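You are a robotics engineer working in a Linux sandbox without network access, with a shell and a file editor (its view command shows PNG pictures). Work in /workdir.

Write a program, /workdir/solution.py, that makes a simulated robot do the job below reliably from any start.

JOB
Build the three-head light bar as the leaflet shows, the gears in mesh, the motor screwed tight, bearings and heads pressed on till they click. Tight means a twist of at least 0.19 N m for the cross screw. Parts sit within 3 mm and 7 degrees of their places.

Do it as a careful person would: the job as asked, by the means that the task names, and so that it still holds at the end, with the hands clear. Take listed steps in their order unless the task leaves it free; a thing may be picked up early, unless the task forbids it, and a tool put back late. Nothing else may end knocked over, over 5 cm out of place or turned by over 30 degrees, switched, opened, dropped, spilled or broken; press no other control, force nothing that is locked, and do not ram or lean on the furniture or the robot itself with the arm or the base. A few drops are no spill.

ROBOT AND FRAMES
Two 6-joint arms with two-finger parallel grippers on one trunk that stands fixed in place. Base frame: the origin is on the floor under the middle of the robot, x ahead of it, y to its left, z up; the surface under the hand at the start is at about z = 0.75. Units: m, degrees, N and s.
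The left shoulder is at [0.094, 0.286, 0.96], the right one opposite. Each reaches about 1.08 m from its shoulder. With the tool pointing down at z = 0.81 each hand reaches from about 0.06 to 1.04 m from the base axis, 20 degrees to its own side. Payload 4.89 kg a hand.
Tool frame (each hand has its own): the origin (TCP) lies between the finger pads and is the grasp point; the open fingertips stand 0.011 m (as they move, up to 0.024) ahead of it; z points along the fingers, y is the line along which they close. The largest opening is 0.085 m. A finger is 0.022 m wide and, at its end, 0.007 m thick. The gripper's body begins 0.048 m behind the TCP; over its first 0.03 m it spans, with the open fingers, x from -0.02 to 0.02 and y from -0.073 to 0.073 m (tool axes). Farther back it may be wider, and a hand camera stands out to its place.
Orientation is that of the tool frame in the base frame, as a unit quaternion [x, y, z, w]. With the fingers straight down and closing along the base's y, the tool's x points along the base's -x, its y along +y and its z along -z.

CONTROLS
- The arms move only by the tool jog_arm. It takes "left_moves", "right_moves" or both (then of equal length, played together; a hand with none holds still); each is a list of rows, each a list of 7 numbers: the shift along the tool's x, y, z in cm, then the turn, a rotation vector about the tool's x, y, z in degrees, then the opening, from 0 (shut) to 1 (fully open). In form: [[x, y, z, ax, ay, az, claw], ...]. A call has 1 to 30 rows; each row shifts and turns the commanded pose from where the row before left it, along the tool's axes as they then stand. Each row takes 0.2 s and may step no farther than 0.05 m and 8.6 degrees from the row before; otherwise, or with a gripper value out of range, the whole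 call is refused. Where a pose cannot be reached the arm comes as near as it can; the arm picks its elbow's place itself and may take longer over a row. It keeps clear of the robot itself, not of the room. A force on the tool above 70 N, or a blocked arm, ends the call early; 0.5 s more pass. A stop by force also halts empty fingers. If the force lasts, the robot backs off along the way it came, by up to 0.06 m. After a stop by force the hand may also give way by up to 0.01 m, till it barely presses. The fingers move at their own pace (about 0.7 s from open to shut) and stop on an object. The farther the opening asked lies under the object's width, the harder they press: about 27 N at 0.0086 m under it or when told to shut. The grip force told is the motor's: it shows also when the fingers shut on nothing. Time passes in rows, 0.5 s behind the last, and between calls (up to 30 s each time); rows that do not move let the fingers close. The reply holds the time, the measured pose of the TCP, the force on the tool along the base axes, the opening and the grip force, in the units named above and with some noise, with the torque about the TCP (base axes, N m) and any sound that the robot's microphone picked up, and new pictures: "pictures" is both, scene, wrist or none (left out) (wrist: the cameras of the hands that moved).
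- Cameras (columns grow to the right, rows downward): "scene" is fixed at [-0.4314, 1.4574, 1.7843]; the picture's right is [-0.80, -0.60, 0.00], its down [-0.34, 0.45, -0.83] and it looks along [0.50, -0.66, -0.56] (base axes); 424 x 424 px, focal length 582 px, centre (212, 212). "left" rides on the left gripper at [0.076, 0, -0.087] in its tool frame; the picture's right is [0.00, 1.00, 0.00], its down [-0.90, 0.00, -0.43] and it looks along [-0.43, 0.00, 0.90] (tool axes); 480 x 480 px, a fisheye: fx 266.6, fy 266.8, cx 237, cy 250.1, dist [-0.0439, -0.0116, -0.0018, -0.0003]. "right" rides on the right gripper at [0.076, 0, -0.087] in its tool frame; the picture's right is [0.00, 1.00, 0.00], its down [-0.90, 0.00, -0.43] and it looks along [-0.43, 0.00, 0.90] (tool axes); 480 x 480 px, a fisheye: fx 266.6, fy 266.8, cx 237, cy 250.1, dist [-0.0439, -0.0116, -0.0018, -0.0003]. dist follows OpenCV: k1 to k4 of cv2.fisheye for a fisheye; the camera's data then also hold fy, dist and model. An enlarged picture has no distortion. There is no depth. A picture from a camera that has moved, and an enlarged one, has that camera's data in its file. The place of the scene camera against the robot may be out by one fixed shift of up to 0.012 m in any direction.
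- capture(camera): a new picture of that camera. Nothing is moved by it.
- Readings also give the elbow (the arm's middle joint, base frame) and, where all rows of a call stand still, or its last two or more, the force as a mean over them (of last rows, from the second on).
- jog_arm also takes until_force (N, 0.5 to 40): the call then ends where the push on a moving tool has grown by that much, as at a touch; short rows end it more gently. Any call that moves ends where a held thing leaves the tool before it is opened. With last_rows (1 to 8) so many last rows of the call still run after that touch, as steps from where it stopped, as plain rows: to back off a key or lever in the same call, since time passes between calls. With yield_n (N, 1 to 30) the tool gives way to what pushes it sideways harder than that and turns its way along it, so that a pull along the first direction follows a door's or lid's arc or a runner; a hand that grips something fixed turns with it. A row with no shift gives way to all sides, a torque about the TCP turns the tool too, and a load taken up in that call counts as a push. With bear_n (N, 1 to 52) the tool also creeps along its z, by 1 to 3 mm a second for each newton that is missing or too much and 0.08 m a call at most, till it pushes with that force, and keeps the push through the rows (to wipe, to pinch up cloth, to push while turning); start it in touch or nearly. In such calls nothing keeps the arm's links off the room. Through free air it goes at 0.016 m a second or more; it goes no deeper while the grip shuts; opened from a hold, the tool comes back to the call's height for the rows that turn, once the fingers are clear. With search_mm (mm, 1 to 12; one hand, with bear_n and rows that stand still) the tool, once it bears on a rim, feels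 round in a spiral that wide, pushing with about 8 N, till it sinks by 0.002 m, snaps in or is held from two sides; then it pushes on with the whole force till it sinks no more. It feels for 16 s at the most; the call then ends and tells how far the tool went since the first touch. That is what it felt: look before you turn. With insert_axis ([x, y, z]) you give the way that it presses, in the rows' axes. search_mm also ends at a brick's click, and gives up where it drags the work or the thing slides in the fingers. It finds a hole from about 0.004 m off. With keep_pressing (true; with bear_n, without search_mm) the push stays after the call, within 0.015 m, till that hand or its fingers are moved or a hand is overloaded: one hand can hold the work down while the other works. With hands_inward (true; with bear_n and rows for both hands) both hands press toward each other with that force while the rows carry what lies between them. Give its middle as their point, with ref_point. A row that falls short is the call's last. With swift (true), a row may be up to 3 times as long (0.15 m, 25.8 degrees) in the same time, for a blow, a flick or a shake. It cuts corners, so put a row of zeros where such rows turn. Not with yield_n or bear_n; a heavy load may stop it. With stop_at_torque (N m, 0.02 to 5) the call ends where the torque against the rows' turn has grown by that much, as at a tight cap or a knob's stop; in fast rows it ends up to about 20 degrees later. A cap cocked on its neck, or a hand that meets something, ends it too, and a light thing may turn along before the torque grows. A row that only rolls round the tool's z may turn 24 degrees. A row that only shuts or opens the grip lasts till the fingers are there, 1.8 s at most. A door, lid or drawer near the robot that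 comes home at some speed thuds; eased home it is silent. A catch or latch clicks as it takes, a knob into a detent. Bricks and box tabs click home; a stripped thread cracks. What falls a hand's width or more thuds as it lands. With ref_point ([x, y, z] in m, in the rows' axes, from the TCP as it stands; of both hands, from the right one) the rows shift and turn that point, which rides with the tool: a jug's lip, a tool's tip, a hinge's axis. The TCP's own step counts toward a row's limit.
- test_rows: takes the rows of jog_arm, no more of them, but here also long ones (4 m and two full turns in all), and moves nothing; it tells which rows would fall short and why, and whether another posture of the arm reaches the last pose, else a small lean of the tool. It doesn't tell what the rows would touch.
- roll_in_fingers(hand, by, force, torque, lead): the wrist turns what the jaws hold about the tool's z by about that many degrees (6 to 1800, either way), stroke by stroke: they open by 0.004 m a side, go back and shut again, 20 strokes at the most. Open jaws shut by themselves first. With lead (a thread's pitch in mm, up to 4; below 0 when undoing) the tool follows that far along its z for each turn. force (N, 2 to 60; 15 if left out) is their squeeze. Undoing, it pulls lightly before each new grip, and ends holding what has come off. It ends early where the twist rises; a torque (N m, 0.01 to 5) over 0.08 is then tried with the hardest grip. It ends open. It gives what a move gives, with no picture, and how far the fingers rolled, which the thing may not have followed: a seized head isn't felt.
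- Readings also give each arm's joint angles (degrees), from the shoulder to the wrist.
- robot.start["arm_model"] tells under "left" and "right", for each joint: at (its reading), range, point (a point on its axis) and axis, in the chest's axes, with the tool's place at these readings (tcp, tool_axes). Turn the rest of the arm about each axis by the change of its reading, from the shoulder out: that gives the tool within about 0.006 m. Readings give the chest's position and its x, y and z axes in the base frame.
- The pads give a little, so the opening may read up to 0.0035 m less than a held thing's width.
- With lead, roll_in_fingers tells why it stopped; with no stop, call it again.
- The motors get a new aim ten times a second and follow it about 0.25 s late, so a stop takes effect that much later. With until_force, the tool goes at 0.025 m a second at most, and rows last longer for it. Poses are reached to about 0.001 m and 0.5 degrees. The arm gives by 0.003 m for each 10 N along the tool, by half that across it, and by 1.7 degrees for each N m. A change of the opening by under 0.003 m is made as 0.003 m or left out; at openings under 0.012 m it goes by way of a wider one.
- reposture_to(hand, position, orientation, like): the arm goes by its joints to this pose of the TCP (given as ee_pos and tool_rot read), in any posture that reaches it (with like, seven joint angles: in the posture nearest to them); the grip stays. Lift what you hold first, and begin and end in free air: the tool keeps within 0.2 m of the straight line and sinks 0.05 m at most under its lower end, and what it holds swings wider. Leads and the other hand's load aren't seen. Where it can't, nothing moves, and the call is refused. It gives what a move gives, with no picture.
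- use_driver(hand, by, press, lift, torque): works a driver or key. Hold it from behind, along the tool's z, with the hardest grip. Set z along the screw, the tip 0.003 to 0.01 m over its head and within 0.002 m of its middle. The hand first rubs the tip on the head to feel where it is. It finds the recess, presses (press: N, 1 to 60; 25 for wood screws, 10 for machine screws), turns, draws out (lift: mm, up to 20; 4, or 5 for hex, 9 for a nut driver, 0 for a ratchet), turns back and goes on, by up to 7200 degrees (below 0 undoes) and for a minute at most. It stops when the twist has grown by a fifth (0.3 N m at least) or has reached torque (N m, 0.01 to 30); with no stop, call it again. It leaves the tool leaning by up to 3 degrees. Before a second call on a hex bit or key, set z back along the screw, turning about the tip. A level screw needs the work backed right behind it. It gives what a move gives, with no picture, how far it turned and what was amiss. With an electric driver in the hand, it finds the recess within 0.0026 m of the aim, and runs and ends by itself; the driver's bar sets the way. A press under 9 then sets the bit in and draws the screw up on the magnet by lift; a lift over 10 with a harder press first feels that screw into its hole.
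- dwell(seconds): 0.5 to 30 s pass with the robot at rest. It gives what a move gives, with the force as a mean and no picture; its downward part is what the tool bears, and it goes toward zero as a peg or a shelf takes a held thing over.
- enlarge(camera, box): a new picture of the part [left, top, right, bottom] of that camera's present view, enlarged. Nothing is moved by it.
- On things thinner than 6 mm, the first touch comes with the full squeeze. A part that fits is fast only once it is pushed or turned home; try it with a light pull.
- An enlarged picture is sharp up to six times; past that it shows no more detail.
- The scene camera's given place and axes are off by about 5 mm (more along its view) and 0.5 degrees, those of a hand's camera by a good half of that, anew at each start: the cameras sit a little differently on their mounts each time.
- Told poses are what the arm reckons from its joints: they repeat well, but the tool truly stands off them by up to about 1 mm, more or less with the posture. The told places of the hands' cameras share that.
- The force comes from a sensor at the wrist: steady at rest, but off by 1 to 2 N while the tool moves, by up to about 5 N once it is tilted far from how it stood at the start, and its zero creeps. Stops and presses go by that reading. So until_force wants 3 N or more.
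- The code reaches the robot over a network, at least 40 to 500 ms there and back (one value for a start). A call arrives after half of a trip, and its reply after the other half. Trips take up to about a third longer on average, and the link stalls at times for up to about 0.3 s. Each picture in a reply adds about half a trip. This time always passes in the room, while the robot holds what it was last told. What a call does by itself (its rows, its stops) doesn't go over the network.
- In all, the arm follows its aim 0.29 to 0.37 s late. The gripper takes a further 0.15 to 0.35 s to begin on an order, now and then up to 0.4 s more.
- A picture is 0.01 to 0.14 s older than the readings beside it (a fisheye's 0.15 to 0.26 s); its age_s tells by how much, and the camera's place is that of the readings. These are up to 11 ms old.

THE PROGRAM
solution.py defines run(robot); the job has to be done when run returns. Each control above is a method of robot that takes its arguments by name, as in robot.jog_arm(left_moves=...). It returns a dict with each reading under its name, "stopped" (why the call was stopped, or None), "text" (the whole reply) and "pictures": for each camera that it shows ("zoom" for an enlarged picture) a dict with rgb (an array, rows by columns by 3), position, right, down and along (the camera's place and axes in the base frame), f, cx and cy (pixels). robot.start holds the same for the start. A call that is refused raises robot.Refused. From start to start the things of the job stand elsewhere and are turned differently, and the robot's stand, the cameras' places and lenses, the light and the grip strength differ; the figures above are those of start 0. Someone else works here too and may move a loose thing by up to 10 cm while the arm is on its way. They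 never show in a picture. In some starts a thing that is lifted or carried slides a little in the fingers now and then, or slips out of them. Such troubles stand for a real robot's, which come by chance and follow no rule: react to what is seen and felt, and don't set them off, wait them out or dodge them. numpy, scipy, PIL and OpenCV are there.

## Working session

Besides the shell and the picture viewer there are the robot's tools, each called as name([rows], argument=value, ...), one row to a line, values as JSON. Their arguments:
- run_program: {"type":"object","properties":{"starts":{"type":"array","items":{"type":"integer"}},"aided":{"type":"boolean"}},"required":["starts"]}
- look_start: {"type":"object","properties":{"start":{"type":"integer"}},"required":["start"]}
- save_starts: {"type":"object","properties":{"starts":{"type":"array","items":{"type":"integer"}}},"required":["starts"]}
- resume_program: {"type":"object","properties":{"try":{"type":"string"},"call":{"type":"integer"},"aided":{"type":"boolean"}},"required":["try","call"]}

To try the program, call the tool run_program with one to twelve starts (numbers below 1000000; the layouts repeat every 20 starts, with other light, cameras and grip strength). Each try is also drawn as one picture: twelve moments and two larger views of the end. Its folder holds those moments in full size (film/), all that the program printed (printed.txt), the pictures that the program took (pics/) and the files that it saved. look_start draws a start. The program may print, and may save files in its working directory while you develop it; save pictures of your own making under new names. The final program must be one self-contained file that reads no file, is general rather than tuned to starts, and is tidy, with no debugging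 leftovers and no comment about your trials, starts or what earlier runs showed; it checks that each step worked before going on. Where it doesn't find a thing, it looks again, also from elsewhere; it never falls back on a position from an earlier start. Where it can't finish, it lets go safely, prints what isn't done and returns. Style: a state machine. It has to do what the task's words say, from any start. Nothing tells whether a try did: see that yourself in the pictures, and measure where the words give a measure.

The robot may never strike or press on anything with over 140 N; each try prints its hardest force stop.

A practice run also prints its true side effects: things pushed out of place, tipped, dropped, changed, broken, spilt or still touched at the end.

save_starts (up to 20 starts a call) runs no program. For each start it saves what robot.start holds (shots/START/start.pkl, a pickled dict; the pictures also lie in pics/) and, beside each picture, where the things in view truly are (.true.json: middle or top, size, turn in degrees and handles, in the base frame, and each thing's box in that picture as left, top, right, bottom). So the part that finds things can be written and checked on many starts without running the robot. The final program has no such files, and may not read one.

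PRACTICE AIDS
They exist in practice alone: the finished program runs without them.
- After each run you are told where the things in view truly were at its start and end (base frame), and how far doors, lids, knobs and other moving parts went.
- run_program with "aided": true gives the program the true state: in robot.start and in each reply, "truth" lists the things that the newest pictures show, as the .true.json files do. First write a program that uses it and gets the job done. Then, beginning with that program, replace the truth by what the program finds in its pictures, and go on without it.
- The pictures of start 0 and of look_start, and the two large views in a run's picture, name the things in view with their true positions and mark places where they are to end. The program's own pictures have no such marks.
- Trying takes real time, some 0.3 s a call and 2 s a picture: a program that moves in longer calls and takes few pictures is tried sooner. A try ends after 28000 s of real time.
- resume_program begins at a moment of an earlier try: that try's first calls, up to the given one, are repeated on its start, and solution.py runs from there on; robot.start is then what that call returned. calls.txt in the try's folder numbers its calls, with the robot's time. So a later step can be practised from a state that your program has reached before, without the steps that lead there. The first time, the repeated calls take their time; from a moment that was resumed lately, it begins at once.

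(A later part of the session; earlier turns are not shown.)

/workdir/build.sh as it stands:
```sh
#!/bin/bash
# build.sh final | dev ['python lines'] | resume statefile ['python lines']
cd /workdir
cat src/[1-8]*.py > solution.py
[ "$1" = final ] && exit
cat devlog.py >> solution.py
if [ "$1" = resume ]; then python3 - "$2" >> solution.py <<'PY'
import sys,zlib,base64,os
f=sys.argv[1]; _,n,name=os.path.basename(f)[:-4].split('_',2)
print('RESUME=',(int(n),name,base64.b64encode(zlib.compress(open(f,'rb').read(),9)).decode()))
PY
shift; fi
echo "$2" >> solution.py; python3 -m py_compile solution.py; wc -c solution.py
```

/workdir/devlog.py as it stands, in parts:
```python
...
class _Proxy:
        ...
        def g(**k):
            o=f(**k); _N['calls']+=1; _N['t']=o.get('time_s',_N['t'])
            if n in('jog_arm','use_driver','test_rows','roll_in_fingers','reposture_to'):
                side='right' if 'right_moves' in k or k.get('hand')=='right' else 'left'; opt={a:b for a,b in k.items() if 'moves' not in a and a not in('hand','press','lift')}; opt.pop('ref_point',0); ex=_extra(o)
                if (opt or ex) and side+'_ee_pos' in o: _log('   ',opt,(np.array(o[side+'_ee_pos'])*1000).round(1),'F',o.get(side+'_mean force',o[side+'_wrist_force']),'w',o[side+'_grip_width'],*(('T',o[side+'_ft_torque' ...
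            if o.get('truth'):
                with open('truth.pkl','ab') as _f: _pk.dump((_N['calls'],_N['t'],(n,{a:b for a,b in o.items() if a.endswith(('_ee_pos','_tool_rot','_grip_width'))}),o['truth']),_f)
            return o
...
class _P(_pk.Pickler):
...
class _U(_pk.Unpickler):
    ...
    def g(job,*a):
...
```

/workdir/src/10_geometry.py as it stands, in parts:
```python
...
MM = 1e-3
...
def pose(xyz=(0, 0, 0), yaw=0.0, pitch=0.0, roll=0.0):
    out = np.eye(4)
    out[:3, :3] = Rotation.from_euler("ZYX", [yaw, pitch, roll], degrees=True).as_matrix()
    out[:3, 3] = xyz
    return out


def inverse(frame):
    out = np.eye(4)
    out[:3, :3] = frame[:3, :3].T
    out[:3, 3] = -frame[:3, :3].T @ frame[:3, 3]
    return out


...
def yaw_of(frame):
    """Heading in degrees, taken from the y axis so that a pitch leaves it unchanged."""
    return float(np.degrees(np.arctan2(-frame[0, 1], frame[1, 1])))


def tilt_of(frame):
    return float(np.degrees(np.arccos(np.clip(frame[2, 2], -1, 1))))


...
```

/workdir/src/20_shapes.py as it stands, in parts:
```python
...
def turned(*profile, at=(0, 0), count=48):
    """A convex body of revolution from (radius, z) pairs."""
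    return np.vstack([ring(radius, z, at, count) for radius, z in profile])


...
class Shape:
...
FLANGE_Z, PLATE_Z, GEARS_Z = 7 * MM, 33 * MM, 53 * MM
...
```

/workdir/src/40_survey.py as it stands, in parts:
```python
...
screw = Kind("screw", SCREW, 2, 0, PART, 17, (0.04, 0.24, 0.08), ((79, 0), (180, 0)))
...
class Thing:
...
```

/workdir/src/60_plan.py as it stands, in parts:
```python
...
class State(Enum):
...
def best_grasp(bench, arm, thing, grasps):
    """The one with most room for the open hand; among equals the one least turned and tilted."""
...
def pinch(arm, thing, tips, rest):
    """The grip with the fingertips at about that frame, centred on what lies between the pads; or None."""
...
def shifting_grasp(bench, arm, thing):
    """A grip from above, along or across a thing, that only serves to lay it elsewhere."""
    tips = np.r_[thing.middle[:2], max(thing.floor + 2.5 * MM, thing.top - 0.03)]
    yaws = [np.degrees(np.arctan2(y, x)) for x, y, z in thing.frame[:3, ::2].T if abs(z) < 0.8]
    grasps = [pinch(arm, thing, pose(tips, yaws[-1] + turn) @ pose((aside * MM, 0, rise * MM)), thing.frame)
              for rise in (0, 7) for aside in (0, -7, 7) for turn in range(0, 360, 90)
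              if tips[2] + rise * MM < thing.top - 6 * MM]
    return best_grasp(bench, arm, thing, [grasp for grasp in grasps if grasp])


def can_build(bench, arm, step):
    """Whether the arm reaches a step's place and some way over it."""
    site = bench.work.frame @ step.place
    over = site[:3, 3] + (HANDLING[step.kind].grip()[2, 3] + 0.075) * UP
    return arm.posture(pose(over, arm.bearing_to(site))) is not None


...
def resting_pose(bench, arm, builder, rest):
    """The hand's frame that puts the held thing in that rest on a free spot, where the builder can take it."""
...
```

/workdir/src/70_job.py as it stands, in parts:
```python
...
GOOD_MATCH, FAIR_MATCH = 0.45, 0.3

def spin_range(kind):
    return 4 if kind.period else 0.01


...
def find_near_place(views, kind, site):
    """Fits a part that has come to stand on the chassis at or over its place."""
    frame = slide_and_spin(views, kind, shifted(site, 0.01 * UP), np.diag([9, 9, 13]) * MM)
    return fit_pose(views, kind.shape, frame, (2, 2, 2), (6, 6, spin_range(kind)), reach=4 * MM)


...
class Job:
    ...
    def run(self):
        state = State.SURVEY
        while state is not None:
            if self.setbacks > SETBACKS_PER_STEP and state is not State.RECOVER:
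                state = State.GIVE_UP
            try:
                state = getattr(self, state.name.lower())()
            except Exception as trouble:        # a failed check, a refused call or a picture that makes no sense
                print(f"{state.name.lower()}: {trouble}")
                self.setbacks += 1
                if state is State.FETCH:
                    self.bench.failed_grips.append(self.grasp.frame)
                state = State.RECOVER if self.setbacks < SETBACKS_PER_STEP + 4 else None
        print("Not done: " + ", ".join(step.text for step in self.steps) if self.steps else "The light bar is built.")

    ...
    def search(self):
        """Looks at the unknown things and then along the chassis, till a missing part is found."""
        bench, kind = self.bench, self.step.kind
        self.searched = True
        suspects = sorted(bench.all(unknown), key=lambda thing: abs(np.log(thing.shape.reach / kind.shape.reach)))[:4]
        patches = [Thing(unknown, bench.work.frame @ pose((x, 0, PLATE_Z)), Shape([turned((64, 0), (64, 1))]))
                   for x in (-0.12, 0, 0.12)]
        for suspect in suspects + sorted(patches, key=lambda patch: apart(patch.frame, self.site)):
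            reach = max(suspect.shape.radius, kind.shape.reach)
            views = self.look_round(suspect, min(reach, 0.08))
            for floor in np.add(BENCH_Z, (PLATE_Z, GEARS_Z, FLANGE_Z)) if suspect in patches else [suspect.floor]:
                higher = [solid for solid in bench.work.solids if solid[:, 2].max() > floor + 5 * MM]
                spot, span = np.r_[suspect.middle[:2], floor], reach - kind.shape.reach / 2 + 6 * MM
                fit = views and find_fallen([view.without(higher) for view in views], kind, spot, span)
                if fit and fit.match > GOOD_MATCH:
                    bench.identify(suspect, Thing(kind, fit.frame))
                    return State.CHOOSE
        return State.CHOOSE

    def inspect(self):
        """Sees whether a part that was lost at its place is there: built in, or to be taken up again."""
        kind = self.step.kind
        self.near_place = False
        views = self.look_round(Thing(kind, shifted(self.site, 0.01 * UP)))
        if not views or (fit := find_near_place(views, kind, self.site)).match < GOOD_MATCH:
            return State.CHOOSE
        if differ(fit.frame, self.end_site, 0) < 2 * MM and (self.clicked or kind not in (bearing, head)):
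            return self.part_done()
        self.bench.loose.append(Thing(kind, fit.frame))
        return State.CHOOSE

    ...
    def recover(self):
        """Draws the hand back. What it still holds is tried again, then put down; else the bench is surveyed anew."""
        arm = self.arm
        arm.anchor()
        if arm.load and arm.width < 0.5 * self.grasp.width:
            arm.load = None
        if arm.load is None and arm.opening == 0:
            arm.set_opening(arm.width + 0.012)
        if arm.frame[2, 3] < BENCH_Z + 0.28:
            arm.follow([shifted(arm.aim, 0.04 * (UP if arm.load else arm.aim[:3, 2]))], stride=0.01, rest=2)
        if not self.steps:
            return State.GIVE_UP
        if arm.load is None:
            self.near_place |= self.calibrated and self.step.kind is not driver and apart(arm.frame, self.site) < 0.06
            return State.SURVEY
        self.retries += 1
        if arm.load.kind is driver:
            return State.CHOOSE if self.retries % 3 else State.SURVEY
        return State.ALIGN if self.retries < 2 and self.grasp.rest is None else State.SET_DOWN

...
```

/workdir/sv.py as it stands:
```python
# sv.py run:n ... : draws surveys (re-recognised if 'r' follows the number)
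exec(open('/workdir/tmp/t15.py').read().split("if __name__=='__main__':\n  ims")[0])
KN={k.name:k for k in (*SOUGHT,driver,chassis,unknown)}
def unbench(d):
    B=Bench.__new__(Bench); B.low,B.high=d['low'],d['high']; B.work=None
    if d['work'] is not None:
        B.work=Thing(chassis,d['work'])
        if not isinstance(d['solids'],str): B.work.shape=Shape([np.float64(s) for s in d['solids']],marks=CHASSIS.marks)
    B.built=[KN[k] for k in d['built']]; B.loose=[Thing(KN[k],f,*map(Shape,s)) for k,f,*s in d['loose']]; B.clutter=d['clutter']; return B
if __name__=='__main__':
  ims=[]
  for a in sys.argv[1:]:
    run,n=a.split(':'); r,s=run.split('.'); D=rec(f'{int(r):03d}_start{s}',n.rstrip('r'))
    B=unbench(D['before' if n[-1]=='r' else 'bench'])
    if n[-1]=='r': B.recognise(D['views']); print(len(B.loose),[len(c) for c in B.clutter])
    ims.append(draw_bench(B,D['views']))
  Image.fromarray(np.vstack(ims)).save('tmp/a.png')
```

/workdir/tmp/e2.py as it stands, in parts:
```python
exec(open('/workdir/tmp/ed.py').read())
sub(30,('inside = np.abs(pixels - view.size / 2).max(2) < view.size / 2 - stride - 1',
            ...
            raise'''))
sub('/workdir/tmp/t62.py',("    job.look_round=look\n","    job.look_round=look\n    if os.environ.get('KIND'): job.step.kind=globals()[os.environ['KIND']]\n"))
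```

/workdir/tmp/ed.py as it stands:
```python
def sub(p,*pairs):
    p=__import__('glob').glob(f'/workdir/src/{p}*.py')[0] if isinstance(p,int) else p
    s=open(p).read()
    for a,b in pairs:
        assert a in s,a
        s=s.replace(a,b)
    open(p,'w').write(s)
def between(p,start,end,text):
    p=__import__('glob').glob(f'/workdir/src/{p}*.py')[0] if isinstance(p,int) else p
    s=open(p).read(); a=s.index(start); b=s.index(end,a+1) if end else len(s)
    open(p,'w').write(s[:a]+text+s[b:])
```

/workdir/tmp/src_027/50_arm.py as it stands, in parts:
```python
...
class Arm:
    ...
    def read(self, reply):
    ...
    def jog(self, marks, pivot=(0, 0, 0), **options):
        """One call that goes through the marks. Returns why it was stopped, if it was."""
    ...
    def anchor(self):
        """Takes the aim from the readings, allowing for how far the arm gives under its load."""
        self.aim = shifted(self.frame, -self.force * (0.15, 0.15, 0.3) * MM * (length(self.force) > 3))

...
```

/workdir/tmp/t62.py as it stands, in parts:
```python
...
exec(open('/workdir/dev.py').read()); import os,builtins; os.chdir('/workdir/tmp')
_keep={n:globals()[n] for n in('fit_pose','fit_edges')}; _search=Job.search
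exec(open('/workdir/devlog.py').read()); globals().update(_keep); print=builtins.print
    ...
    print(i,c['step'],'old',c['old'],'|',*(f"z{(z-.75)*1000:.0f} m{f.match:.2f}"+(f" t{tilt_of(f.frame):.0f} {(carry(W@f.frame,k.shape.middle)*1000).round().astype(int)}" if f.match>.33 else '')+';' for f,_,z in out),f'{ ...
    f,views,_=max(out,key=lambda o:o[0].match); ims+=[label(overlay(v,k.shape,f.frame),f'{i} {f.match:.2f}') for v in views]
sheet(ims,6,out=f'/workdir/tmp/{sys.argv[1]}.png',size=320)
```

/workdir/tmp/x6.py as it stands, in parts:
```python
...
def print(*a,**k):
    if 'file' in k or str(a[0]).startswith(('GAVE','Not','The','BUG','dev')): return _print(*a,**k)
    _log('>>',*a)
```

```bash
cd /workdir && export OMP_NUM_THREADS=1 OPENBLAS_NUM_THREADS=1; (KIND=screw python3 tmp/t62.py a 63 64 65 51 115) & (python3 tmp/t62.py b 30 51 52 115 116 111; KIND=bearing python3 tmp/t62.py c 7 9); wait
```

```text
30 bearing 3 old 0 | z33 m0.26; z53 m0.22; z7 m0.06; 19s []
63 head 2 old 0.01 | z33 m0.14; z53 m0.42 t84 [-10   6  55]; z7 m0.00; 36s [83]
51 sleeve 2 old 0 | z33 m0.02; z53 m0.23; z7 m0.13; 20s []
52 sleeve 2 old 0 | z33 m0.29; z53 m0.31; z7 m0.17; 17s []
64 head 2 old 0.09 | z33 m0.17; z53 m0.48 t79 [94  2 53]; 20s [83]
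115 sleeve 2 old 0 | z33 m0.12; z53 m0.22; z7 m0.00; 18s []
65 head 2 old 0.11 | z33 m0.38 t90 [-106   45   39]; z53 m0.37 t97 [-60  13  54]; z7 m0.25; 31s [83]
116 sleeve 2 old 0 | z33 m0.17; z53 m0.26; z7 m0.27; 18s []
51 sleeve 2 old 0 | z33 m0.00; z53 m0.38 t171 [-10   8  61]; z7 m0.07; 32s []
115 sleeve 2 old 0 | z33 m0.15; z53 m0.42 t163 [ 45 -11  58]; z7 m0.00; 31s []
111 idler 1 old 0.02 | z33 m0.10; z53 m0.12; z7 m0.00; 104s []
7 idler 2 old 0.16 | z33 m0.71 t15 [108  14  42]; 7s [27]
9 idler 2 old 0.01 | z33 m0.05; z53 m0.21; z7 m0.08; 17s [27]
```

```bash
cd /workdir && cat > tmp/t63.py <<'EOF'
import re,glob,collections,numpy as np
D=collections.defaultdict(list)
for f in glob.glob('runs/02[3478]_*/log.txt'):
    st=None; cur={}
    for l in open(f):
        m=re.match(r'\[(\d+) t\d+\] ([A-Z_]+) ',l)
        if m: st=m[2]
        elif (g:=re.match(r'\[(\d+) t\d+\] +fit (\d+) (\w+) m([\d.]+)',l)) and st in('CHECK','INSPECT','ALIGN'):
            cur[st,g[3],g[1]]=max(cur.get((st,g[3],g[1]),0),float(g[4]))
    for (s,k,_),v in cur.items(): D[s,k].append(v)
for k in sorted(D): v=np.sort(D[k]); print(k,len(v),'low',v[:4],'med',np.median(v),'high',v[-3:])
EOF
python3 tmp/t63.py
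```

```text
('ALIGN', 'BEARING') 81 low [0.84 0.86 0.86 0.87] med 0.92 high [0.96 0.96 0.97]
('ALIGN', 'BLOCK') 47 low [0.69 0.84 0.85 0.86] med 0.94 high [0.97 0.97 0.97]
('ALIGN', 'CHASSIS') 28 low [0.71 0.77 0.77 0.79] med 0.84 high [0.9  0.9  0.93]
('ALIGN', 'HEAD') 74 low [0.06 0.75 0.75 0.75] med 0.8 high [0.87 0.88 0.89]
('ALIGN', 'IDLER') 48 low [0.95 0.96 0.96 0.96] med 0.985 high [0.99 0.99 0.99]
('ALIGN', 'MOTOR') 23 low [0.77 0.78 0.79 0.81] med 0.84 high [0.91 0.92 0.95]
('ALIGN', 'SCREW') 46 low [0.67 0.74 0.75 0.75] med 0.84 high [0.88 0.88 0.88]
('ALIGN', 'SLEEVE') 48 low [0.86 0.89 0.89 0.9 ] med 0.94 high [0.97 0.97 0.97]
('ALIGN', 'SPINDLE') 81 low [0.79 0.8  0.81 0.81] med 0.92 high [0.97 0.97 0.98]
('ALIGN', 'work') 419 low [0.67 0.69 0.69 0.7 ] med 0.96 high [0.99 0.99 0.99]
('CHECK', 'BEARING') 81 low [0.88 0.89 0.89 0.89] med 0.89 high [0.9  0.9  0.93]
('CHECK', 'BLOCK') 47 low [0.54 0.54 0.59 0.64] med 0.9 high [0.97 0.97 0.97]
('CHECK', 'HEAD') 73 low [0.73 0.74 0.77 0.77] med 0.82 high [0.85 0.86 0.86]
('CHECK', 'IDLER') 48 low [0.88 0.88 0.89 0.89] med 0.92 high [0.96 0.96 0.96]
('CHECK', 'MOTOR') 23 low [0.74 0.77 0.79 0.8 ] med 0.86 high [0.91 0.91 0.91]
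('CHECK', 'SCREW') 46 low [0.64 0.64 0.64 0.65] med 0.725 high [0.79 0.81 0.81]
('CHECK', 'SLEEVE') 48 low [0.41 0.45 0.54 0.58] med 0.69 high [0.86 0.88 0.9 ]
('CHECK', 'SPINDLE') 81 low [0.9  0.9  0.9  0.91] med 0.95 high [0.98 0.98 0.99]
('INSPECT', 'BEARING') 10 low [0.06 0.1  0.1  0.12] med 0.135 high [0.19 0.21 0.72]
('INSPECT', 'BLOCK') 4 low [0.17 0.18 0.19 0.21] med 0.185 high [0.18 0.19 0.21]
('INSPECT', 'HEAD') 2 low [0.06 0.13] med 0.095 high [0.06 0.13]
('INSPECT', 'IDLER') 6 low [0.04 0.05 0.06 0.06] med 0.06 high [0.06 0.06 0.07]
('INSPECT', 'MOTOR') 1 low [0.19] med 0.19 high [0.19]
('INSPECT', 'SCREW') 4 low [0.21 0.35 0.38 0.41] med 0.365 high [0.35 0.38 0.41]
('INSPECT', 'SLEEVE') 5 low [0.15 0.16 0.16 0.17] med 0.16 high [0.16 0.17 0.17]
('INSPECT', 'SPINDLE') 6 low [0.05 0.05 0.06 0.06] med 0.06 high [0.06 0.06 0.08]
```

```bash
cd /workdir && export OMP_NUM_THREADS=1 OPENBLAS_NUM_THREADS=1; cat > tmp/e3.py <<'EOF'
exec(open('/workdir/tmp/ed.py').read())
sub(70,('''def spin_range(kind):''','''def convinces(fit, kind):
    """Whether a wide search has found the thing; teeth and posts look a little like a screw."""
    return fit.match > (0.55 if kind is screw else GOOD_MATCH)


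def spin_range(kind):'''),
('if fit and fit.match > GOOD_MATCH:','if fit and convinces(fit, kind):'),
('if not views or (fit := find_near_place(views, kind, self.site)).match < GOOD_MATCH:','if not views or not convinces(fit := find_near_place(views, kind, self.site), kind):'))
sub('/workdir/tmp/t62.py',("_search=Job.search","_search=Job.search; _choose=Job.choose"),("    f,views,_=max(out","""    try:
        s=_choose(job); g=job.grasp; print('    ->',s.name,job.find_grasp.__name__,g.arm.side,f'merit{g.merit:.1f} w{g.width*1000:.0f} slack{g.slack*1000} tilt{tilt_of(g.frame):.0f} yaw{yaw_of(g.frame):.0f}')
        if g.rest is not None: g.arm.load=g.thing; job.bench.loose.remove(g.thing); g.arm.held=inverse(g.frame)@g.thing.frame; g.arm.width=g.width; r=resting_pose(job.bench,g.arm,g.arm,g.rest); print('       rest tilt',round(tilt_of(g.rest)),'hand',round(tilt_of(r)))
    except Trouble as e: print('    ->',e)
    f,views,_=max(out"""))
EOF
python3 tmp/e3.py; python3 tmp/t62.py a 0 127 6 35 50 & python3 tmp/t62.py b 114 62 87; wait
```

```text
0 bearing 3 old 0.81 | z33 m0.89 t16 [107  15  42]; 8s []
    -> FETCH final_grasp left merit2.0 w26 slack4.500000000000001 tilt16 yaw53
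127 bearing 3 old 0.74 | z33 m0.92 t13 [100  -4  42]; 7s []
114 sleeve 2 old 0.11 | z33 m0.22; z53 m0.94 t0 [-75 -17  68]; 19s []
    -> FETCH final_grasp left merit2.9 w16 slack6.0 tilt0 yaw34
62 head 2 old 0.15 | z0 m0.56 t140 [-295  -97   30]; 19s [35]
    -> FETCH final_grasp left merit2.7 w26 slack6.0 tilt13 yaw92
6 idler 2 old 0.17 | z0 m0.76 t90 [ 10 -92  26]; 43s []
    -> FETCH tipping_grasp right merit1.6 w47 slack6.0 tilt40 yaw153
       rest tilt 90 hand 10
87 end block 2 old 0.41 | z0 m0.96 t96 [215 -30  15]; 46s [30]
    -> FETCH tipping_grasp left merit-5.4 w38 slack4.500000000000001 tilt45 yaw24
       rest tilt 90 hand 48
    -> the hands cannot get at the idler
35 idler 2 old 0.18 | z0 m0.75 t91 [ -26 -107   26]; 45s []
    -> FETCH tipping_grasp left merit-3.7 w51 slack6.0 tilt35 yaw21
       rest tilt 143 hand 18
50 sleeve 2 old 0.16 | z33 m0.94 t0 [-105   44   47]; 8s []
    -> FETCH passing_grasp left merit-0.5 w16 slack6.0 tilt25 yaw48
       rest tilt 0 hand 25
```

```bash
cd /workdir && export OMP_NUM_THREADS=1 OPENBLAS_NUM_THREADS=1; cat > tmp/e4.py <<'EOF'
exec(open('/workdir/tmp/ed.py').read())
between(60,'    grasps = [pinch(arm, thing, pose(tips, yaws','def can_build','''    end, grasps = max(0.65 * thing.shape.reach / MM - 11, 0), []
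    for rise, aside, turn in itertools.product((0, 7, 18), (0, -7, 7, -end, end), range(0, 360, 90)):
        grasp = pinch(arm, thing, pose(tips, yaws[-1] + turn) @ pose((aside * MM, 0, rise * MM)), thing.frame)
        if grasp and tips[2] + rise * MM < thing.top - max(6 * MM, 0.4 * grasp.width):
            grasps.append(replace(grasp, merit=-(rise + abs(aside)) / 7))
    return best_grasp(bench, arm, thing, grasps)


''')
sub('/workdir/tmp/t62.py',("    try:\n        s=_choose","    del job.look_round; _P(open(f'found{i}.pkl','wb')).dump(job)\n    try:\n        s=_choose"))
EOF
python3 tmp/e4.py; python3 tmp/t62.py a 6 22 23 25 & python3 tmp/t62.py b 5 29 34 28; wait
```

```text
5 idler 1 old 0.85 | z0 m0.87 t58 [-119  -66   26]; 41s []
6 idler 2 old 0.17 | z0 m0.76 t90 [ 10 -92  26]; 46s []
    -> FETCH shifting_grasp left merit4.7 w51 slack6.0 tilt0 yaw2
       rest tilt 58 hand 0
29 head 2 old 0.56 | z0 m0.56 t90 [312  77  22]; 25s [24]
    -> FETCH shifting_grasp left merit1.7 w8 slack4.500000000000001 tilt0 yaw127
       rest tilt 90 hand 0
22 sleeve 1 old 0.94 | z0 m0.97 t89 [-249 -122    8]; 13s [28]
    -> FETCH shifting_grasp left merit5.3 w16 slack6.0 tilt0 yaw9
       rest tilt 89 hand 0
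23 sleeve 2 old 0.89 | z0 m0.93 t91 [ 49 -93   9]; 13s [27]
    -> FETCH shifting_grasp right merit0.5 w16 slack3.0 tilt0 yaw-17
       rest tilt 91 hand 0
25 screw 1 old 0.72 | z0 m0.75 t78 [-173  -65    5]; 22s [24]
    -> FETCH shifting_grasp left merit1.2 w18 slack6.0 tilt0 yaw157
       rest tilt 78 hand 0
    -> FETCH shifting_grasp right merit5.8 w46 slack6.0 tilt0 yaw29
       rest tilt 90 hand 0
34 idler 2 old 0.72 | z0 m0.72 t143 [ -30 -105   15]; 47s []
    -> FETCH shifting_grasp left merit5.7 w51 slack6.0 tilt0 yaw16
       rest tilt 143 hand 0
28 screw 2 old 0.57 | z0 m0.62 t76 [-194 -127    4]; 23s [27]
    -> FETCH shifting_grasp left merit5.7 w18 slack6.0 tilt0 yaw71
       rest tilt 76 hand 0
```

```bash
cd /workdir && export OMP_NUM_THREADS=1 OPENBLAS_NUM_THREADS=1; grep -h '>> done: \(bearing\|head\)' runs/02[3478]_*/log.txt | sed -E 's/.*done: ([a-z]+) [0-9]/\1/' | sort | uniq -c; ./build.sh final; awk 'length>120' solution.py; python3 -m pyflakes solution.py 2>&1 | head; wc solution.py; cat tmp/t40.py | head -60; sed -n '/^def convinces/,/^def find_near_place/p' solution.py
```

```text
     81 bearing (it clicked)
     73 head (it clicked)
python3.13: No module named pyflakes
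 2000 11704 97427 solution.py
__name__='x'
exec(open('/workdir/sv.py').read())
class Fake:
    class Refused(Exception): pass
    def __init__(s,start):
        s.start=start; s.state=dict(start); s.n=0
    def jog_arm(s,**k):
        s.n+=1
        for side in('left','right'):
            if side+'_moves' not in k: continue
            rows=np.array(k[side+'_moves']); assert 1<=len(rows)<=30,len(rows)
            T=pose(s.state[side+'_ee_pos']); T[:3,:3]=Rotation.from_quat(s.state[side+'_tool_rot']).as_matrix(); P=pose(k.get('ref_point',(0,0,0)))
            for r in rows:
                pure=not np.any(r[[0,1,2,3,4]])
                assert length(r[:3])<=5 and length(r[3:6])<=(24 if pure else 8.6) and 0<=r[6]<=1,r
                S=pose(r[:3]/100); S[:3,:3]=Rotation.from_rotvec(r[3:6],degrees=True).as_matrix(); T=T@P@S@inverse(P)
            s.state[side+'_ee_pos']=T[:3,3]; s.state[side+'_tool_rot']=Rotation.from_matrix(T[:3,:3]).as_quat(); s.state[side+'_grip_width']=max(rows[-1][6]*.085,s.w)
        return {**s.state,'stopped':None}
    w=0
def mk(st=19,run='018_start19',n=4):
    job=Job(Fake(load(f'shots/{st}/start.pkl'))); job.bench=unbench(rec(run,n)['bench']); job.calibrated=job.searched=True; return job
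if len(sys.argv)>1:
  job=mk(); B=job.bench
  ob=B.obstacles(); spots=level_grid(B.low+0.1,(B.low[0]+.42,B.high[1]-0.1),0.02).reshape(-1,3)
  free=cKDTree(ob[:,:2]).query(spots[:,:2])[0]; spots=spots[free>.08]; rng=np.random.default_rng(0)
  for kind in [k for k in HANDLING if len(sys.argv)<3 or any(a in k.name for a in sys.argv[2:])]:
    for p,r in kind.rests:
        out=[]; t0=time.time()
        for k in range(int(sys.argv[1])):
            job=mk(); B=job.bench; job.steps=[s for s in job.steps if s.kind is kind]
            B.loose=[t for t in B.loose if t.kind is not kind]
            th=Thing(kind,lying(kind.shape,spots[rng.integers(len(spots))],pose(yaw=rng.uniform(0,360),pitch=p,roll=r))); B.loose.append(th); o=''
            try:
              for i in range(5):
                job.choose(); g=job.grasp; o+=job.find_grasp.__name__[0]+f'{tilt_of(g.frame):.0f}'
                if g.rest is None: break
                job.use(g.arm); job.travel(look_pose(g.frame,th)); g.arm.follow([g.frame,shifted(g.frame,.03*UP)]); B.loose.remove(th); g.arm.load=th; g.arm.held=inverse(g.frame)@th.frame; job.robot.w=g.width; g.arm.set_opening(0)
                if kind is driver and tilt_of(g.rest)<35: break
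                job.set_down(); o+=f'>{tilt_of(g.arm.frame):.0f} '
            except Trouble as e: o+='!'+str(e)[:22]
            out.append(o)
        print(kind.name,p,r,f'{(time.time()-t0)/6:.1f}s',' | '.join(out))
def convinces(fit, kind):
    """Whether a wide search has found the thing; teeth and posts look a little like a screw."""
    return fit.match > (0.55 if kind is screw else GOOD_MATCH)


def spin_range(kind):
    return 4 if kind.period else 0.01


def slide_and_spin(views, kind, frame, ranges):
    """Finds a thing roughly near a frame; a gear's teeth may stand anyhow."""
    spins = np.unique(np.arange(-4, 4) / 8 * (kind.period if kind.period < 90 else 20))
    return best_slide(views, kind.shape, [frame @ pose(yaw=spin) for spin in spins], ranges)


def locate(view, kind, frame):
    """Fits a thing that stands or lies at about that frame."""
    if kind is driver and tilt_of(frame) < 35:
        lean = (slide([view], DRIVER, frame, 8 * MM * LEVEL)[1] - frame)[:3, 3] / 0.11
        frame = nudged(frame, np.r_[0, 0, 0, np.cross(UP, lean)], 0.04 * UP)
        return fit_driver(view, frame, (1, 1, 0.5), (2, 2), 0.04 * UP)
    if tilt_of(frame) < 5:
        frame = slide_and_spin([view], kind, frame, 8 * MM * LEVEL)
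        return fit_pose([view], kind.shape, frame, (3, 3, 0.3), (0.01, 0.01, spin_range(kind)))
    return fit_pose([view], kind.shape, slide([view], kind.shape, frame, 6 * MM * LEVEL)[1], (2, 2, 0.3), (1, 1, 4))


def right_way_up(view, frame):
    """An end block's frame, turned over if need be: the face that shows two holes is its underside."""
    upper = BLOCK.height if frame[2, 2] > 0 else 0
    spots = carry(frame, [(x * MM, 0, upper) for x in (-30, 30, -21, 21)])
    light = sample(view.smooth(2.0), view.project(spots)).sum(1)
    if abs(frame[2, 2]) > 0.9 and (light[:2] < 0.5 * light[2:]).all() == (frame[2, 2] > 0):
        return frame @ pose(BLOCK.height * UP, roll=180)
    return frame


def leanings(kind):
    """The (pitch, roll) of ways in which a fallen thing may lean on another."""
    angles = range(15, min(max(map(max, kind.rests)) + 1, 180), 15)
    ways = [(angle, 0) for angle in angles]
    if kind.period == 180:
        ways += [(0, angle) for angle in angles] + [(angle, 90) for angle in (-30, -15, 15, 30)]
    return [way for way in ways if way not in kind.rests]


def find_fallen(views, kind, spot, span):
    """Tries a kind standing, lying and leaning, at every yaw, on a floor within the span round a spot."""
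    shape, blanked = kind.shape, [view.blanked() for view in views]

    def guesses(ways, yaw_step, count):
        frames = [lying(shape, spot, pose(yaw=yaw, pitch=pitch, roll=roll)) for pitch, roll in ways
                  for yaw in (range(0, 360, yaw_step) if kind.period == 180 or pitch % 180 or roll else [0])]
        found = sorted((slide(blanked, shape, frame, span * LEVEL) for frame in frames), key=lambda guess: -guess[0])
        return [frame for _, frame in found[:count]]

    def refine(frame):
        frames = [nudged(frame, np.radians([0, 0, 0, 0, 0, turn]), shape.middle) for turn in range(-4, 5, 2)]
        frame = best_slide(views, shape, frames, 4 * MM * LEVEL)
        frame = slide_and_spin(views, kind, frame, 3 * MM * LEVEL) if 0 < kind.period < 90 else frame
        return fit_pose(views, shape, frame, (2, 2, 1), (3, 3, 8), reach=3 * MM)

    def rock(frame):
        frames = [nudged(frame, np.radians([0, 0, 0, *tilt, 0]), shape.middle)
                  for tilt in itertools.product((0, -5, 5), repeat=2)]
        return refine(best_slide(views, shape, frames, 5 * MM * np.eye(3)))

    def evidence(fit):
        return fit.match + 0.1 * slide(views, shape, fit.frame, 0.5 * MM * LEVEL)[0]

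    frames = [frame for rest in ((0, 0), *kind.rests) for frame in guesses([rest], 10, 4)]
    fits = sorted(map(refine, frames + guesses(leanings(kind), 20, 6)), key=evidence)[-3:]
    return max(fits + [rock(fit.frame) for fit in fits], key=evidence)


def find_near_place(views, kind, site):
```

```bash
cd /workdir && export OMP_NUM_THREADS=1 OPENBLAS_NUM_THREADS=1; cat > tmp/e5.py <<'EOF'
exec(open('/workdir/tmp/ed.py').read())
sub(70,('if state is State.FETCH:','if state is State.FETCH and self.setbacks > 1:'),
('''        patches = [Thing(unknown, bench.work.frame @ pose((x, 0, PLATE_Z)), Shape([turned((64, 0), (64, 1))]))
                   for x in (-0.12, 0, 0.12)]
''','''        disc = Shape([turned(*((56 + kind.shape.reach / MM / 2, z) for z in (0, 1)))])
        patches = [Thing(unknown, bench.work.frame @ pose((x, 0, PLATE_Z)), disc) for x in (-0.12, 0, 0.12)]
'''),
('''        arm.anchor()
        if arm.load and arm.width <''','''        arm.anchor()
        arm.jog([arm.aim] * 4)          # fingers that have lost their load need a moment to shut
        if arm.load and arm.width <'''))
EOF
python3 tmp/e5.py; python3 tmp/t62.py a 0 50 114 4 & timeout 500 python3 tmp/t40.py 2 2>&1 | cut -c1-200; wait
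```

```text
Traceback (most recent call last):
  File "/workdir/tmp/t40.py", line 35, in <module>
    job.choose(); g=job.grasp; o+=job.find_grasp.__name__[0]+f'{tilt_of(g.frame):.0f}'
    ~~~~~~~~~~^^
  File "/workdir/src/70_job.py", line 358, in choose
    grasps = [grasp for arm in arms for thing in things if (grasp := self.find_grasp(bench, arm, thing))]
                                                                     ~~~~~~~~~~~~~~~^^^^^^^^^^^^^^^^^^^
  File "/workdir/src/60_plan.py", line 205, in tipping_grasp
    return best_grasp(bench, arm, thing, grasps)
  File "/workdir/src/60_plan.py", line 129, in best_grasp
    if any(differ(frame, failed, 0.03) < 8 * MM for failed in bench.failed_grips):
                                                              ^^^^^^^^^^^^^^^^^^
AttributeError: 'Bench' object has no attribute 'failed_grips'
0 bearing 3 old 0.81 | z33 m0.87 t14 [107  15  42]; 7s []
    -> FETCH final_grasp left merit2.1 w26 slack4.500000000000001 tilt14 yaw52
50 sleeve 2 old 0.16 | z33 m0.94 t0 [-105   44   47]; 8s []
    -> FETCH passing_grasp left merit-1.0 w16 slack6.0 tilt25 yaw46
       rest tilt 0 hand 25
114 sleeve 2 old 0.11 | z33 m0.22; z53 m0.94 t0 [-75 -17  67]; 18s []
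    -> FETCH final_grasp left merit3.8 w16 slack6.0 tilt0 yaw30
4 spindle 1 old 0.96 | z33 m0.97 t20 [-127    1   67]; 32s []
    -> FETCH final_grasp left merit4.9 w21 slack6.0 tilt20 yaw115
```

```bash
cd /workdir && export OMP_NUM_THREADS=1 OPENBLAS_NUM_THREADS=1; sed -i 's/job.calibrated=job.searched=True; return job/job.calibrated=job.searched=True; job.bench.failed_grips=[]; return job/' tmp/t40.py; timeout 500 python3 tmp/t40.py 2 2>&1 | cut -c1-200; ./build.sh final; awk 'length>120' solution.py; rm -rf tmp/src_029; cp -r src tmp/src_029; tail -3 solution.py
```

```text
bearing 90 0 0.5s t40>50 f0 | s0>0 t30>60 f0
spindle 21 0 0.1s f21 | f21
spindle 113 0 0.6s t55>58 f0 | t50>63 f0
idler 50 0 0.6s t50>0 f0 | s0>0 t30>20 f0
idler 143 0 0.7s t45>48 t50>0 f0 | t45>48 t60>10 f0
idler 180 0 1.7s t30>7 t45>48 t50>0 f0 | t30>7 t45>48 t50>0 f0
idler 90 0 1.1s t40>0 t50>0 f0 | t40>0 t45>5 f0
sleeve 90 0 0.4s t50>40 f0 | t50>40 f0
motor 0 24 0.0s f24 | f24
motor 90 0 0.1s t45>45 f0 | t40>50 f0
screw 79 0 0.4s t50>29 f0 | t40>39 f0
screw 180 0 1.5s t50>51 t45>34 f0 | t50>51 t35>44 f0
head 90 0 0.2s t45>45 f0 | t45>45 f0
head 180 0 1.4s t45>45 t45>45 f0 | t45>45 t45>45 f0
end block 90 0 0.2s t45>45 f15 | t45>45 f15
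end block 0 90 0.3s t45>45 t45>45 f15 | t45>45 t45>45 f15
end block 180 0 0.3s t45>45 t45>45 f15 | t45>45 t45>45 f15
driver 0 88 0.1s t40 | t45

def run(robot):
    Job(robot).run()
```

run_program(starts=[65,66,67,68])

```text
start 65: the program ran to its end; ended at 1349 s after 667 calls; force stops 0; side effects: none; picture: runs/029_start65/film.png
truly, at the start (base frame, m): short bar chassis middle [0.484, 0.096, 0.783], turned -88.0 degrees; geared spindle middle [0.515, 0.379, 0.785], turned 112.0 degrees; geared spindle middle [0.377, 0.487, 0.785], turned 5.0 degrees; geared spindle middle [0.491, 0.504, 0.785], turned 26.0 degrees; idler gear middle [0.357, 0.268, 0.76], turned 22.0 degrees; motor sleeve middle [0.578, 0.054, 0.763], turned -115.0 degrees; end block middle [0.683, 0.194, 0.768], turned 69.0 degrees; idler gear middle [0.369, 0.158, 0.76], turned -78.0 degrees; motor sleeve middle [0.319, -0.023, 0.763], turned 97.0 degrees; end block middle [0.372, 0.053, 0.768], turned -8.0 degrees; drive motor middle [0.398, 0.387, 0.772], turned -2.0 degrees; ball bearing middle [0.695, 0.335, 0.756], turned 48.0 degrees; beam head middle [0.366, -0.19, 0.77], turned 14.0 degrees; ball bearing middle [0.59, -0.001, 0.756], turned -117.0 degrees; beam head middle [0.606, -0.32, 0.77], turned -52.0 degrees; ball bearing middle [0.702, 0.443, 0.756], turned 111.0 degrees
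truly, at the end (base frame, m): short bar chassis middle [0.484, 0.096, 0.783], turned -88.0 degrees; geared spindle middle [0.48, 0.182, 0.82], turned 108.0 degrees; geared spindle middle [0.485, 0.078, 0.82], turned 10.0 degrees; geared spindle middle [0.489, -0.025, 0.82], turned 27.0 degrees; idler gear middle [0.487, 0.027, 0.805], turned 33.0 degrees; motor sleeve middle [0.516, 0.227, 0.796], turned -124.0 degrees; end block middle [0.491, -0.077, 0.776], turned 92.0 degrees; idler gear middle [0.483, 0.13, 0.805], turned -168.0 degrees; motor sleeve middle [0.441, 0.224, 0.796], turned 178.0 degrees; end block middle [0.477, 0.27, 0.776], turned -87.0 degrees; drive motor middle [0.479, 0.226, 0.817], turned -88.0 degrees; beam head middle [0.48, 0.182, 0.865], turned -25.0 degrees; beam head middle [0.489, -0.025, 0.865], turned 0.0 degrees; beam head middle [0.485, 0.078, 0.865], turned -61.0 degrees; cross screw middle [0.516, 0.227, 0.809], turned -39.0 degrees; cross screw middle [0.442, 0.224, 0.809], turned -13.0 degrees
done: bearing 1 (it clicked)
done: bearing 2 (it clicked)
done: bearing 3 (it clicked)
done: spindle 1 
done: spindle 2 
done: spindle 3 
done: idler 1 
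done: idler 2 
done: sleeve 1 
done: sleeve 2 
done: motor 1 
done: screw 1 
done: screw 2 
done: screw 1 tight (0.67 N m)
done: screw 2 tight (0.85 N m)
done: driver back in its stand 
done: head 1 (it clicked)
done: head 2 (it clicked)
done: head 3 (it clicked)
done: end block 1 
done: end block 2 
The light bar is built.

start 66: the program ran to its end; ended at 1362 s after 651 calls; force stops 0; side effects: none; picture: runs/029_start66/film.png
truly, at the start (base frame, m): short bar chassis middle [0.595, 0.05, 0.783], turned -90.0 degrees; geared spindle middle [0.855, 0.333, 0.785], turned 157.0 degrees; geared spindle middle [0.624, 0.486, 0.785], turned 90.0 degrees; geared spindle middle [0.776, 0.159, 0.785], turned -27.0 degrees; idler gear middle [0.444, 0.244, 0.76], turned -65.0 degrees; motor sleeve middle [0.498, -0.044, 0.763], turned 77.0 degrees; end block middle [0.799, -0.022, 0.768], turned -24.0 degrees; idler gear middle [0.485, 0.333, 0.76], turned -97.0 degrees; motor sleeve middle [0.634, -0.188, 0.763], turned 33.0 degrees; end block middle [0.703, -0.073, 0.768], turned -16.0 degrees; drive motor middle [0.557, 0.339, 0.772], turned 4.0 degrees; ball bearing middle [0.428, -0.05, 0.756], turned -51.0 degrees; beam head middle [0.453, -0.232, 0.77], turned -158.0 degrees; ball bearing middle [0.513, 0.431, 0.756], turned 30.0 degrees; beam head middle [0.537, -0.447, 0.77], turned -83.0 degrees; ball bearing middle [0.616, 0.299, 0.756], turned 64.0 degrees
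truly, at the end (base frame, m): short bar chassis middle [0.595, 0.05, 0.783], turned -90.0 degrees; geared spindle middle [0.595, 0.032, 0.82], turned 155.0 degrees; geared spindle middle [0.595, -0.071, 0.82], turned 89.0 degrees; geared spindle middle [0.595, 0.136, 0.82], turned -24.0 degrees; idler gear middle [0.595, 0.084, 0.805], turned 10.0 degrees; motor sleeve middle [0.558, 0.18, 0.796], turned 26.0 degrees; end block middle [0.595, 0.224, 0.776], turned -90.0 degrees; idler gear middle [0.595, -0.019, 0.805], turned -150.0 degrees; motor sleeve middle [0.632, 0.18, 0.796], turned 33.0 degrees; end block middle [0.595, -0.123, 0.776], turned 90.0 degrees; drive motor middle [0.595, 0.18, 0.817], turned -91.0 degrees; beam head middle [0.595, 0.136, 0.865], turned 152.0 degrees; beam head middle [0.595, -0.071, 0.865], turned -33.0 degrees; beam head middle [0.595, 0.032, 0.865], turned 70.0 degrees; cross screw middle [0.558, 0.18, 0.809], turned 125.0 degrees; cross screw middle [0.632, 0.18, 0.809], turned 125.0 degrees
done: bearing 1 (it clicked)
done: bearing 2 (it clicked)
done: bearing 3 (it clicked)
done: spindle 1 
done: spindle 2 
done: spindle 3 
done: idler 1 
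done: idler 2 
done: sleeve 1 
done: sleeve 2 
done: motor 1 
done: screw 1 
done: screw 2 
done: screw 1 tight (0.75 N m)
done: screw 2 tight (0.84 N m)
done: driver back in its stand 
done: head 1 (it clicked)
done: head 2 (it clicked)
done: head 3 (it clicked)
done: end block 1 
done: end block 2 
The light bar is built.

start 67: the program ran to its end; ended at 1617 s after 750 calls; force stops 0; side effects: none; picture: runs/029_start67/film.png
truly, at the start (base frame, m): short bar chassis middle [0.532, 0.307, 0.783], turned 87.0 degrees; geared spindle middle [0.66, 0.622, 0.791], turned -90.0 degrees; geared spindle middle [0.53, 0.723, 0.785], turned -137.0 degrees; geared spindle middle [0.741, 0.473, 0.785], turned 14.0 degrees; idler gear middle [0.412, 0.367, 0.76], turned -126.0 degrees; motor sleeve middle [0.377, 0.451, 0.763], turned -14.0 degrees; end block middle [0.73, 0.341, 0.768], turned 91.0 degrees; idler gear middle [0.365, 0.185, 0.76], turned 16.0 degrees; motor sleeve middle [0.767, 0.257, 0.763], turned 108.0 degrees; end block middle [0.56, 0.052, 0.768], turned 58.0 degrees; drive motor middle [0.432, 0.616, 0.772], turned -22.0 degrees; ball bearing middle [0.424, 0.485, 0.756], turned 169.0 degrees; beam head middle [0.698, 0.19, 0.77], turned -146.0 degrees; ball bearing middle [0.703, 0.256, 0.756], turned -158.0 degrees; beam head middle [0.63, -0.184, 0.77], turned 49.0 degrees; ball bearing middle [0.575, 0.617, 0.756], turned -27.0 degrees
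truly, at the end (base frame, m): short bar chassis middle [0.533, 0.307, 0.783], turned 87.0 degrees; geared spindle middle [0.534, 0.325, 0.82], turned -92.0 degrees; geared spindle middle [0.538, 0.428, 0.82], turned -142.0 degrees; geared spindle middle [0.529, 0.222, 0.82], turned 6.0 degrees; idler gear middle [0.535, 0.377, 0.805], turned -132.0 degrees; motor sleeve middle [0.49, 0.179, 0.796], turned -17.0 degrees; end block middle [0.524, 0.133, 0.776], turned 87.0 degrees; idler gear middle [0.531, 0.273, 0.805], turned -52.0 degrees; motor sleeve middle [0.563, 0.176, 0.796], turned -174.0 degrees; end block middle [0.541, 0.48, 0.776], turned 87.0 degrees; drive motor middle [0.527, 0.178, 0.817], turned 88.0 degrees; beam head middle [0.529, 0.222, 0.865], turned -149.0 degrees; beam head middle [0.538, 0.428, 0.865], turned 46.0 degrees; beam head middle [0.534, 0.325, 0.865], turned -176.0 degrees; cross screw middle [0.564, 0.176, 0.809], turned 60.0 degrees; cross screw middle [0.49, 0.179, 0.809], turned 89.0 degrees
done: bearing 1 (it clicked)
done: bearing 2 (it clicked)
done: bearing 3 (it clicked)
done: spindle 1 
done: spindle 2 
done: spindle 3 
done: idler 1 
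done: idler 2 
done: sleeve 1 
done: sleeve 2 
done: motor 1 
done: screw 1 
done: screw 2 
tighten: the screw is not tight yet
done: screw 1 tight (0.79 N m)
done: screw 2 tight (0.74 N m)
done: driver back in its stand 
done: head 1 (it clicked)
done: head 2 (it clicked)
done: head 3 (it clicked)
align: the left arm stopped: stopped in row 9 (left hand): the held thing left the tool; the commanded pose is now the measured one
done: end block 1 
done: end block 2 
The light bar is built.

start 68: the program ran to its end; ended at 1461 s after 687 calls; force stops 0; side effects: none; picture: runs/029_start68/film.png
truly, at the start (base frame, m): short bar chassis middle [0.595, 0.25, 0.783], turned -90.0 degrees; geared spindle middle [0.754, 0.346, 0.785], turned 53.0 degrees; geared spindle middle [0.565, 0.695, 0.785], turned -97.0 degrees; geared spindle middle [0.804, 0.559, 0.785], turned 5.0 degrees; idler gear middle [0.623, 0.6, 0.76], turned 137.0 degrees; motor sleeve middle [0.644, 0.477, 0.763], turned 28.0 degrees; end block middle [0.787, 0.091, 0.768], turned -32.0 degrees; idler gear middle [0.481, 0.343, 0.76], turned 1.0 degrees; motor sleeve middle [0.505, 0.252, 0.763], turned -7.0 degrees; end block middle [0.448, 0.195, 0.768], turned 72.0 degrees; drive motor middle [0.522, 0.507, 0.772], turned -17.0 degrees; ball bearing middle [0.429, 0.582, 0.756], turned -120.0 degrees; beam head middle [0.505, -0.111, 0.77], turned -85.0 degrees; ball bearing middle [0.715, 0.194, 0.756], turned 173.0 degrees; beam head middle [0.554, -0.002, 0.77], turned 73.0 degrees; ball bearing middle [0.705, 0.705, 0.756], turned 160.0 degrees
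truly, at the end (base frame, m): short bar chassis middle [0.595, 0.25, 0.783], turned -90.0 degrees; geared spindle middle [0.595, 0.129, 0.82], turned 58.0 degrees; geared spindle middle [0.595, 0.232, 0.82], turned -107.0 degrees; geared spindle middle [0.595, 0.335, 0.82], turned 8.0 degrees; idler gear middle [0.595, 0.181, 0.805], turned 150.0 degrees; motor sleeve middle [0.558, 0.379, 0.796], turned -62.0 degrees; end block middle [0.595, 0.077, 0.776], turned -90.0 degrees; idler gear middle [0.595, 0.284, 0.805], turned 70.0 degrees; motor sleeve middle [0.632, 0.38, 0.796], turned -7.0 degrees; end block middle [0.595, 0.424, 0.776], turned 90.0 degrees; drive motor middle [0.595, 0.379, 0.817], turned -91.0 degrees; beam head middle [0.595, 0.232, 0.865], turned -145.0 degrees; beam head middle [0.595, 0.129, 0.865], turned 76.0 degrees; beam head middle [0.595, 0.335, 0.865], turned -84.0 degrees; cross screw middle [0.632, 0.379, 0.809], turned 135.0 degrees; cross screw middle [0.558, 0.379, 0.809], turned -48.0 degrees
done: bearing 1 (it clicked)
done: bearing 2 (it clicked)
done: bearing 3 (it clicked)
done: spindle 1 
done: spindle 2 
done: spindle 3 
done: idler 1 
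done: idler 2 
done: sleeve 1 
done: sleeve 2 
done: motor 1 
done: screw 1 
done: screw 2 
done: screw 1 tight (0.75 N m)
done: screw 2 tight (0.90 N m)
done: driver back in its stand 
done: head 1 (it clicked)
fetch: the left arm stopped: stopped in row 3 (left hand): the held thing left the tool; the commanded pose is now the measured one
done: head 2 (it clicked)
done: head 3 (it clicked)
done: end block 1 
done: end block 2 
The light bar is built.
```

```bash
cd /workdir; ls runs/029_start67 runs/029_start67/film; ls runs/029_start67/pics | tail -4
```

```text
runs/029_start67:
calls.txt
film
film.png
pics
printed.txt
solution.py

runs/029_start67/film:
00_0s.png
01_45s.png
02_112s.png
03_187s.png
04_264s.png
05_370s.png
06_573s.png
07_790s.png
08_973s.png
09_1138s.png
10_1402s.png
11_1617s.png
807_zoom.json
807_zoom.png
809_zoom.json
809_zoom.png
```

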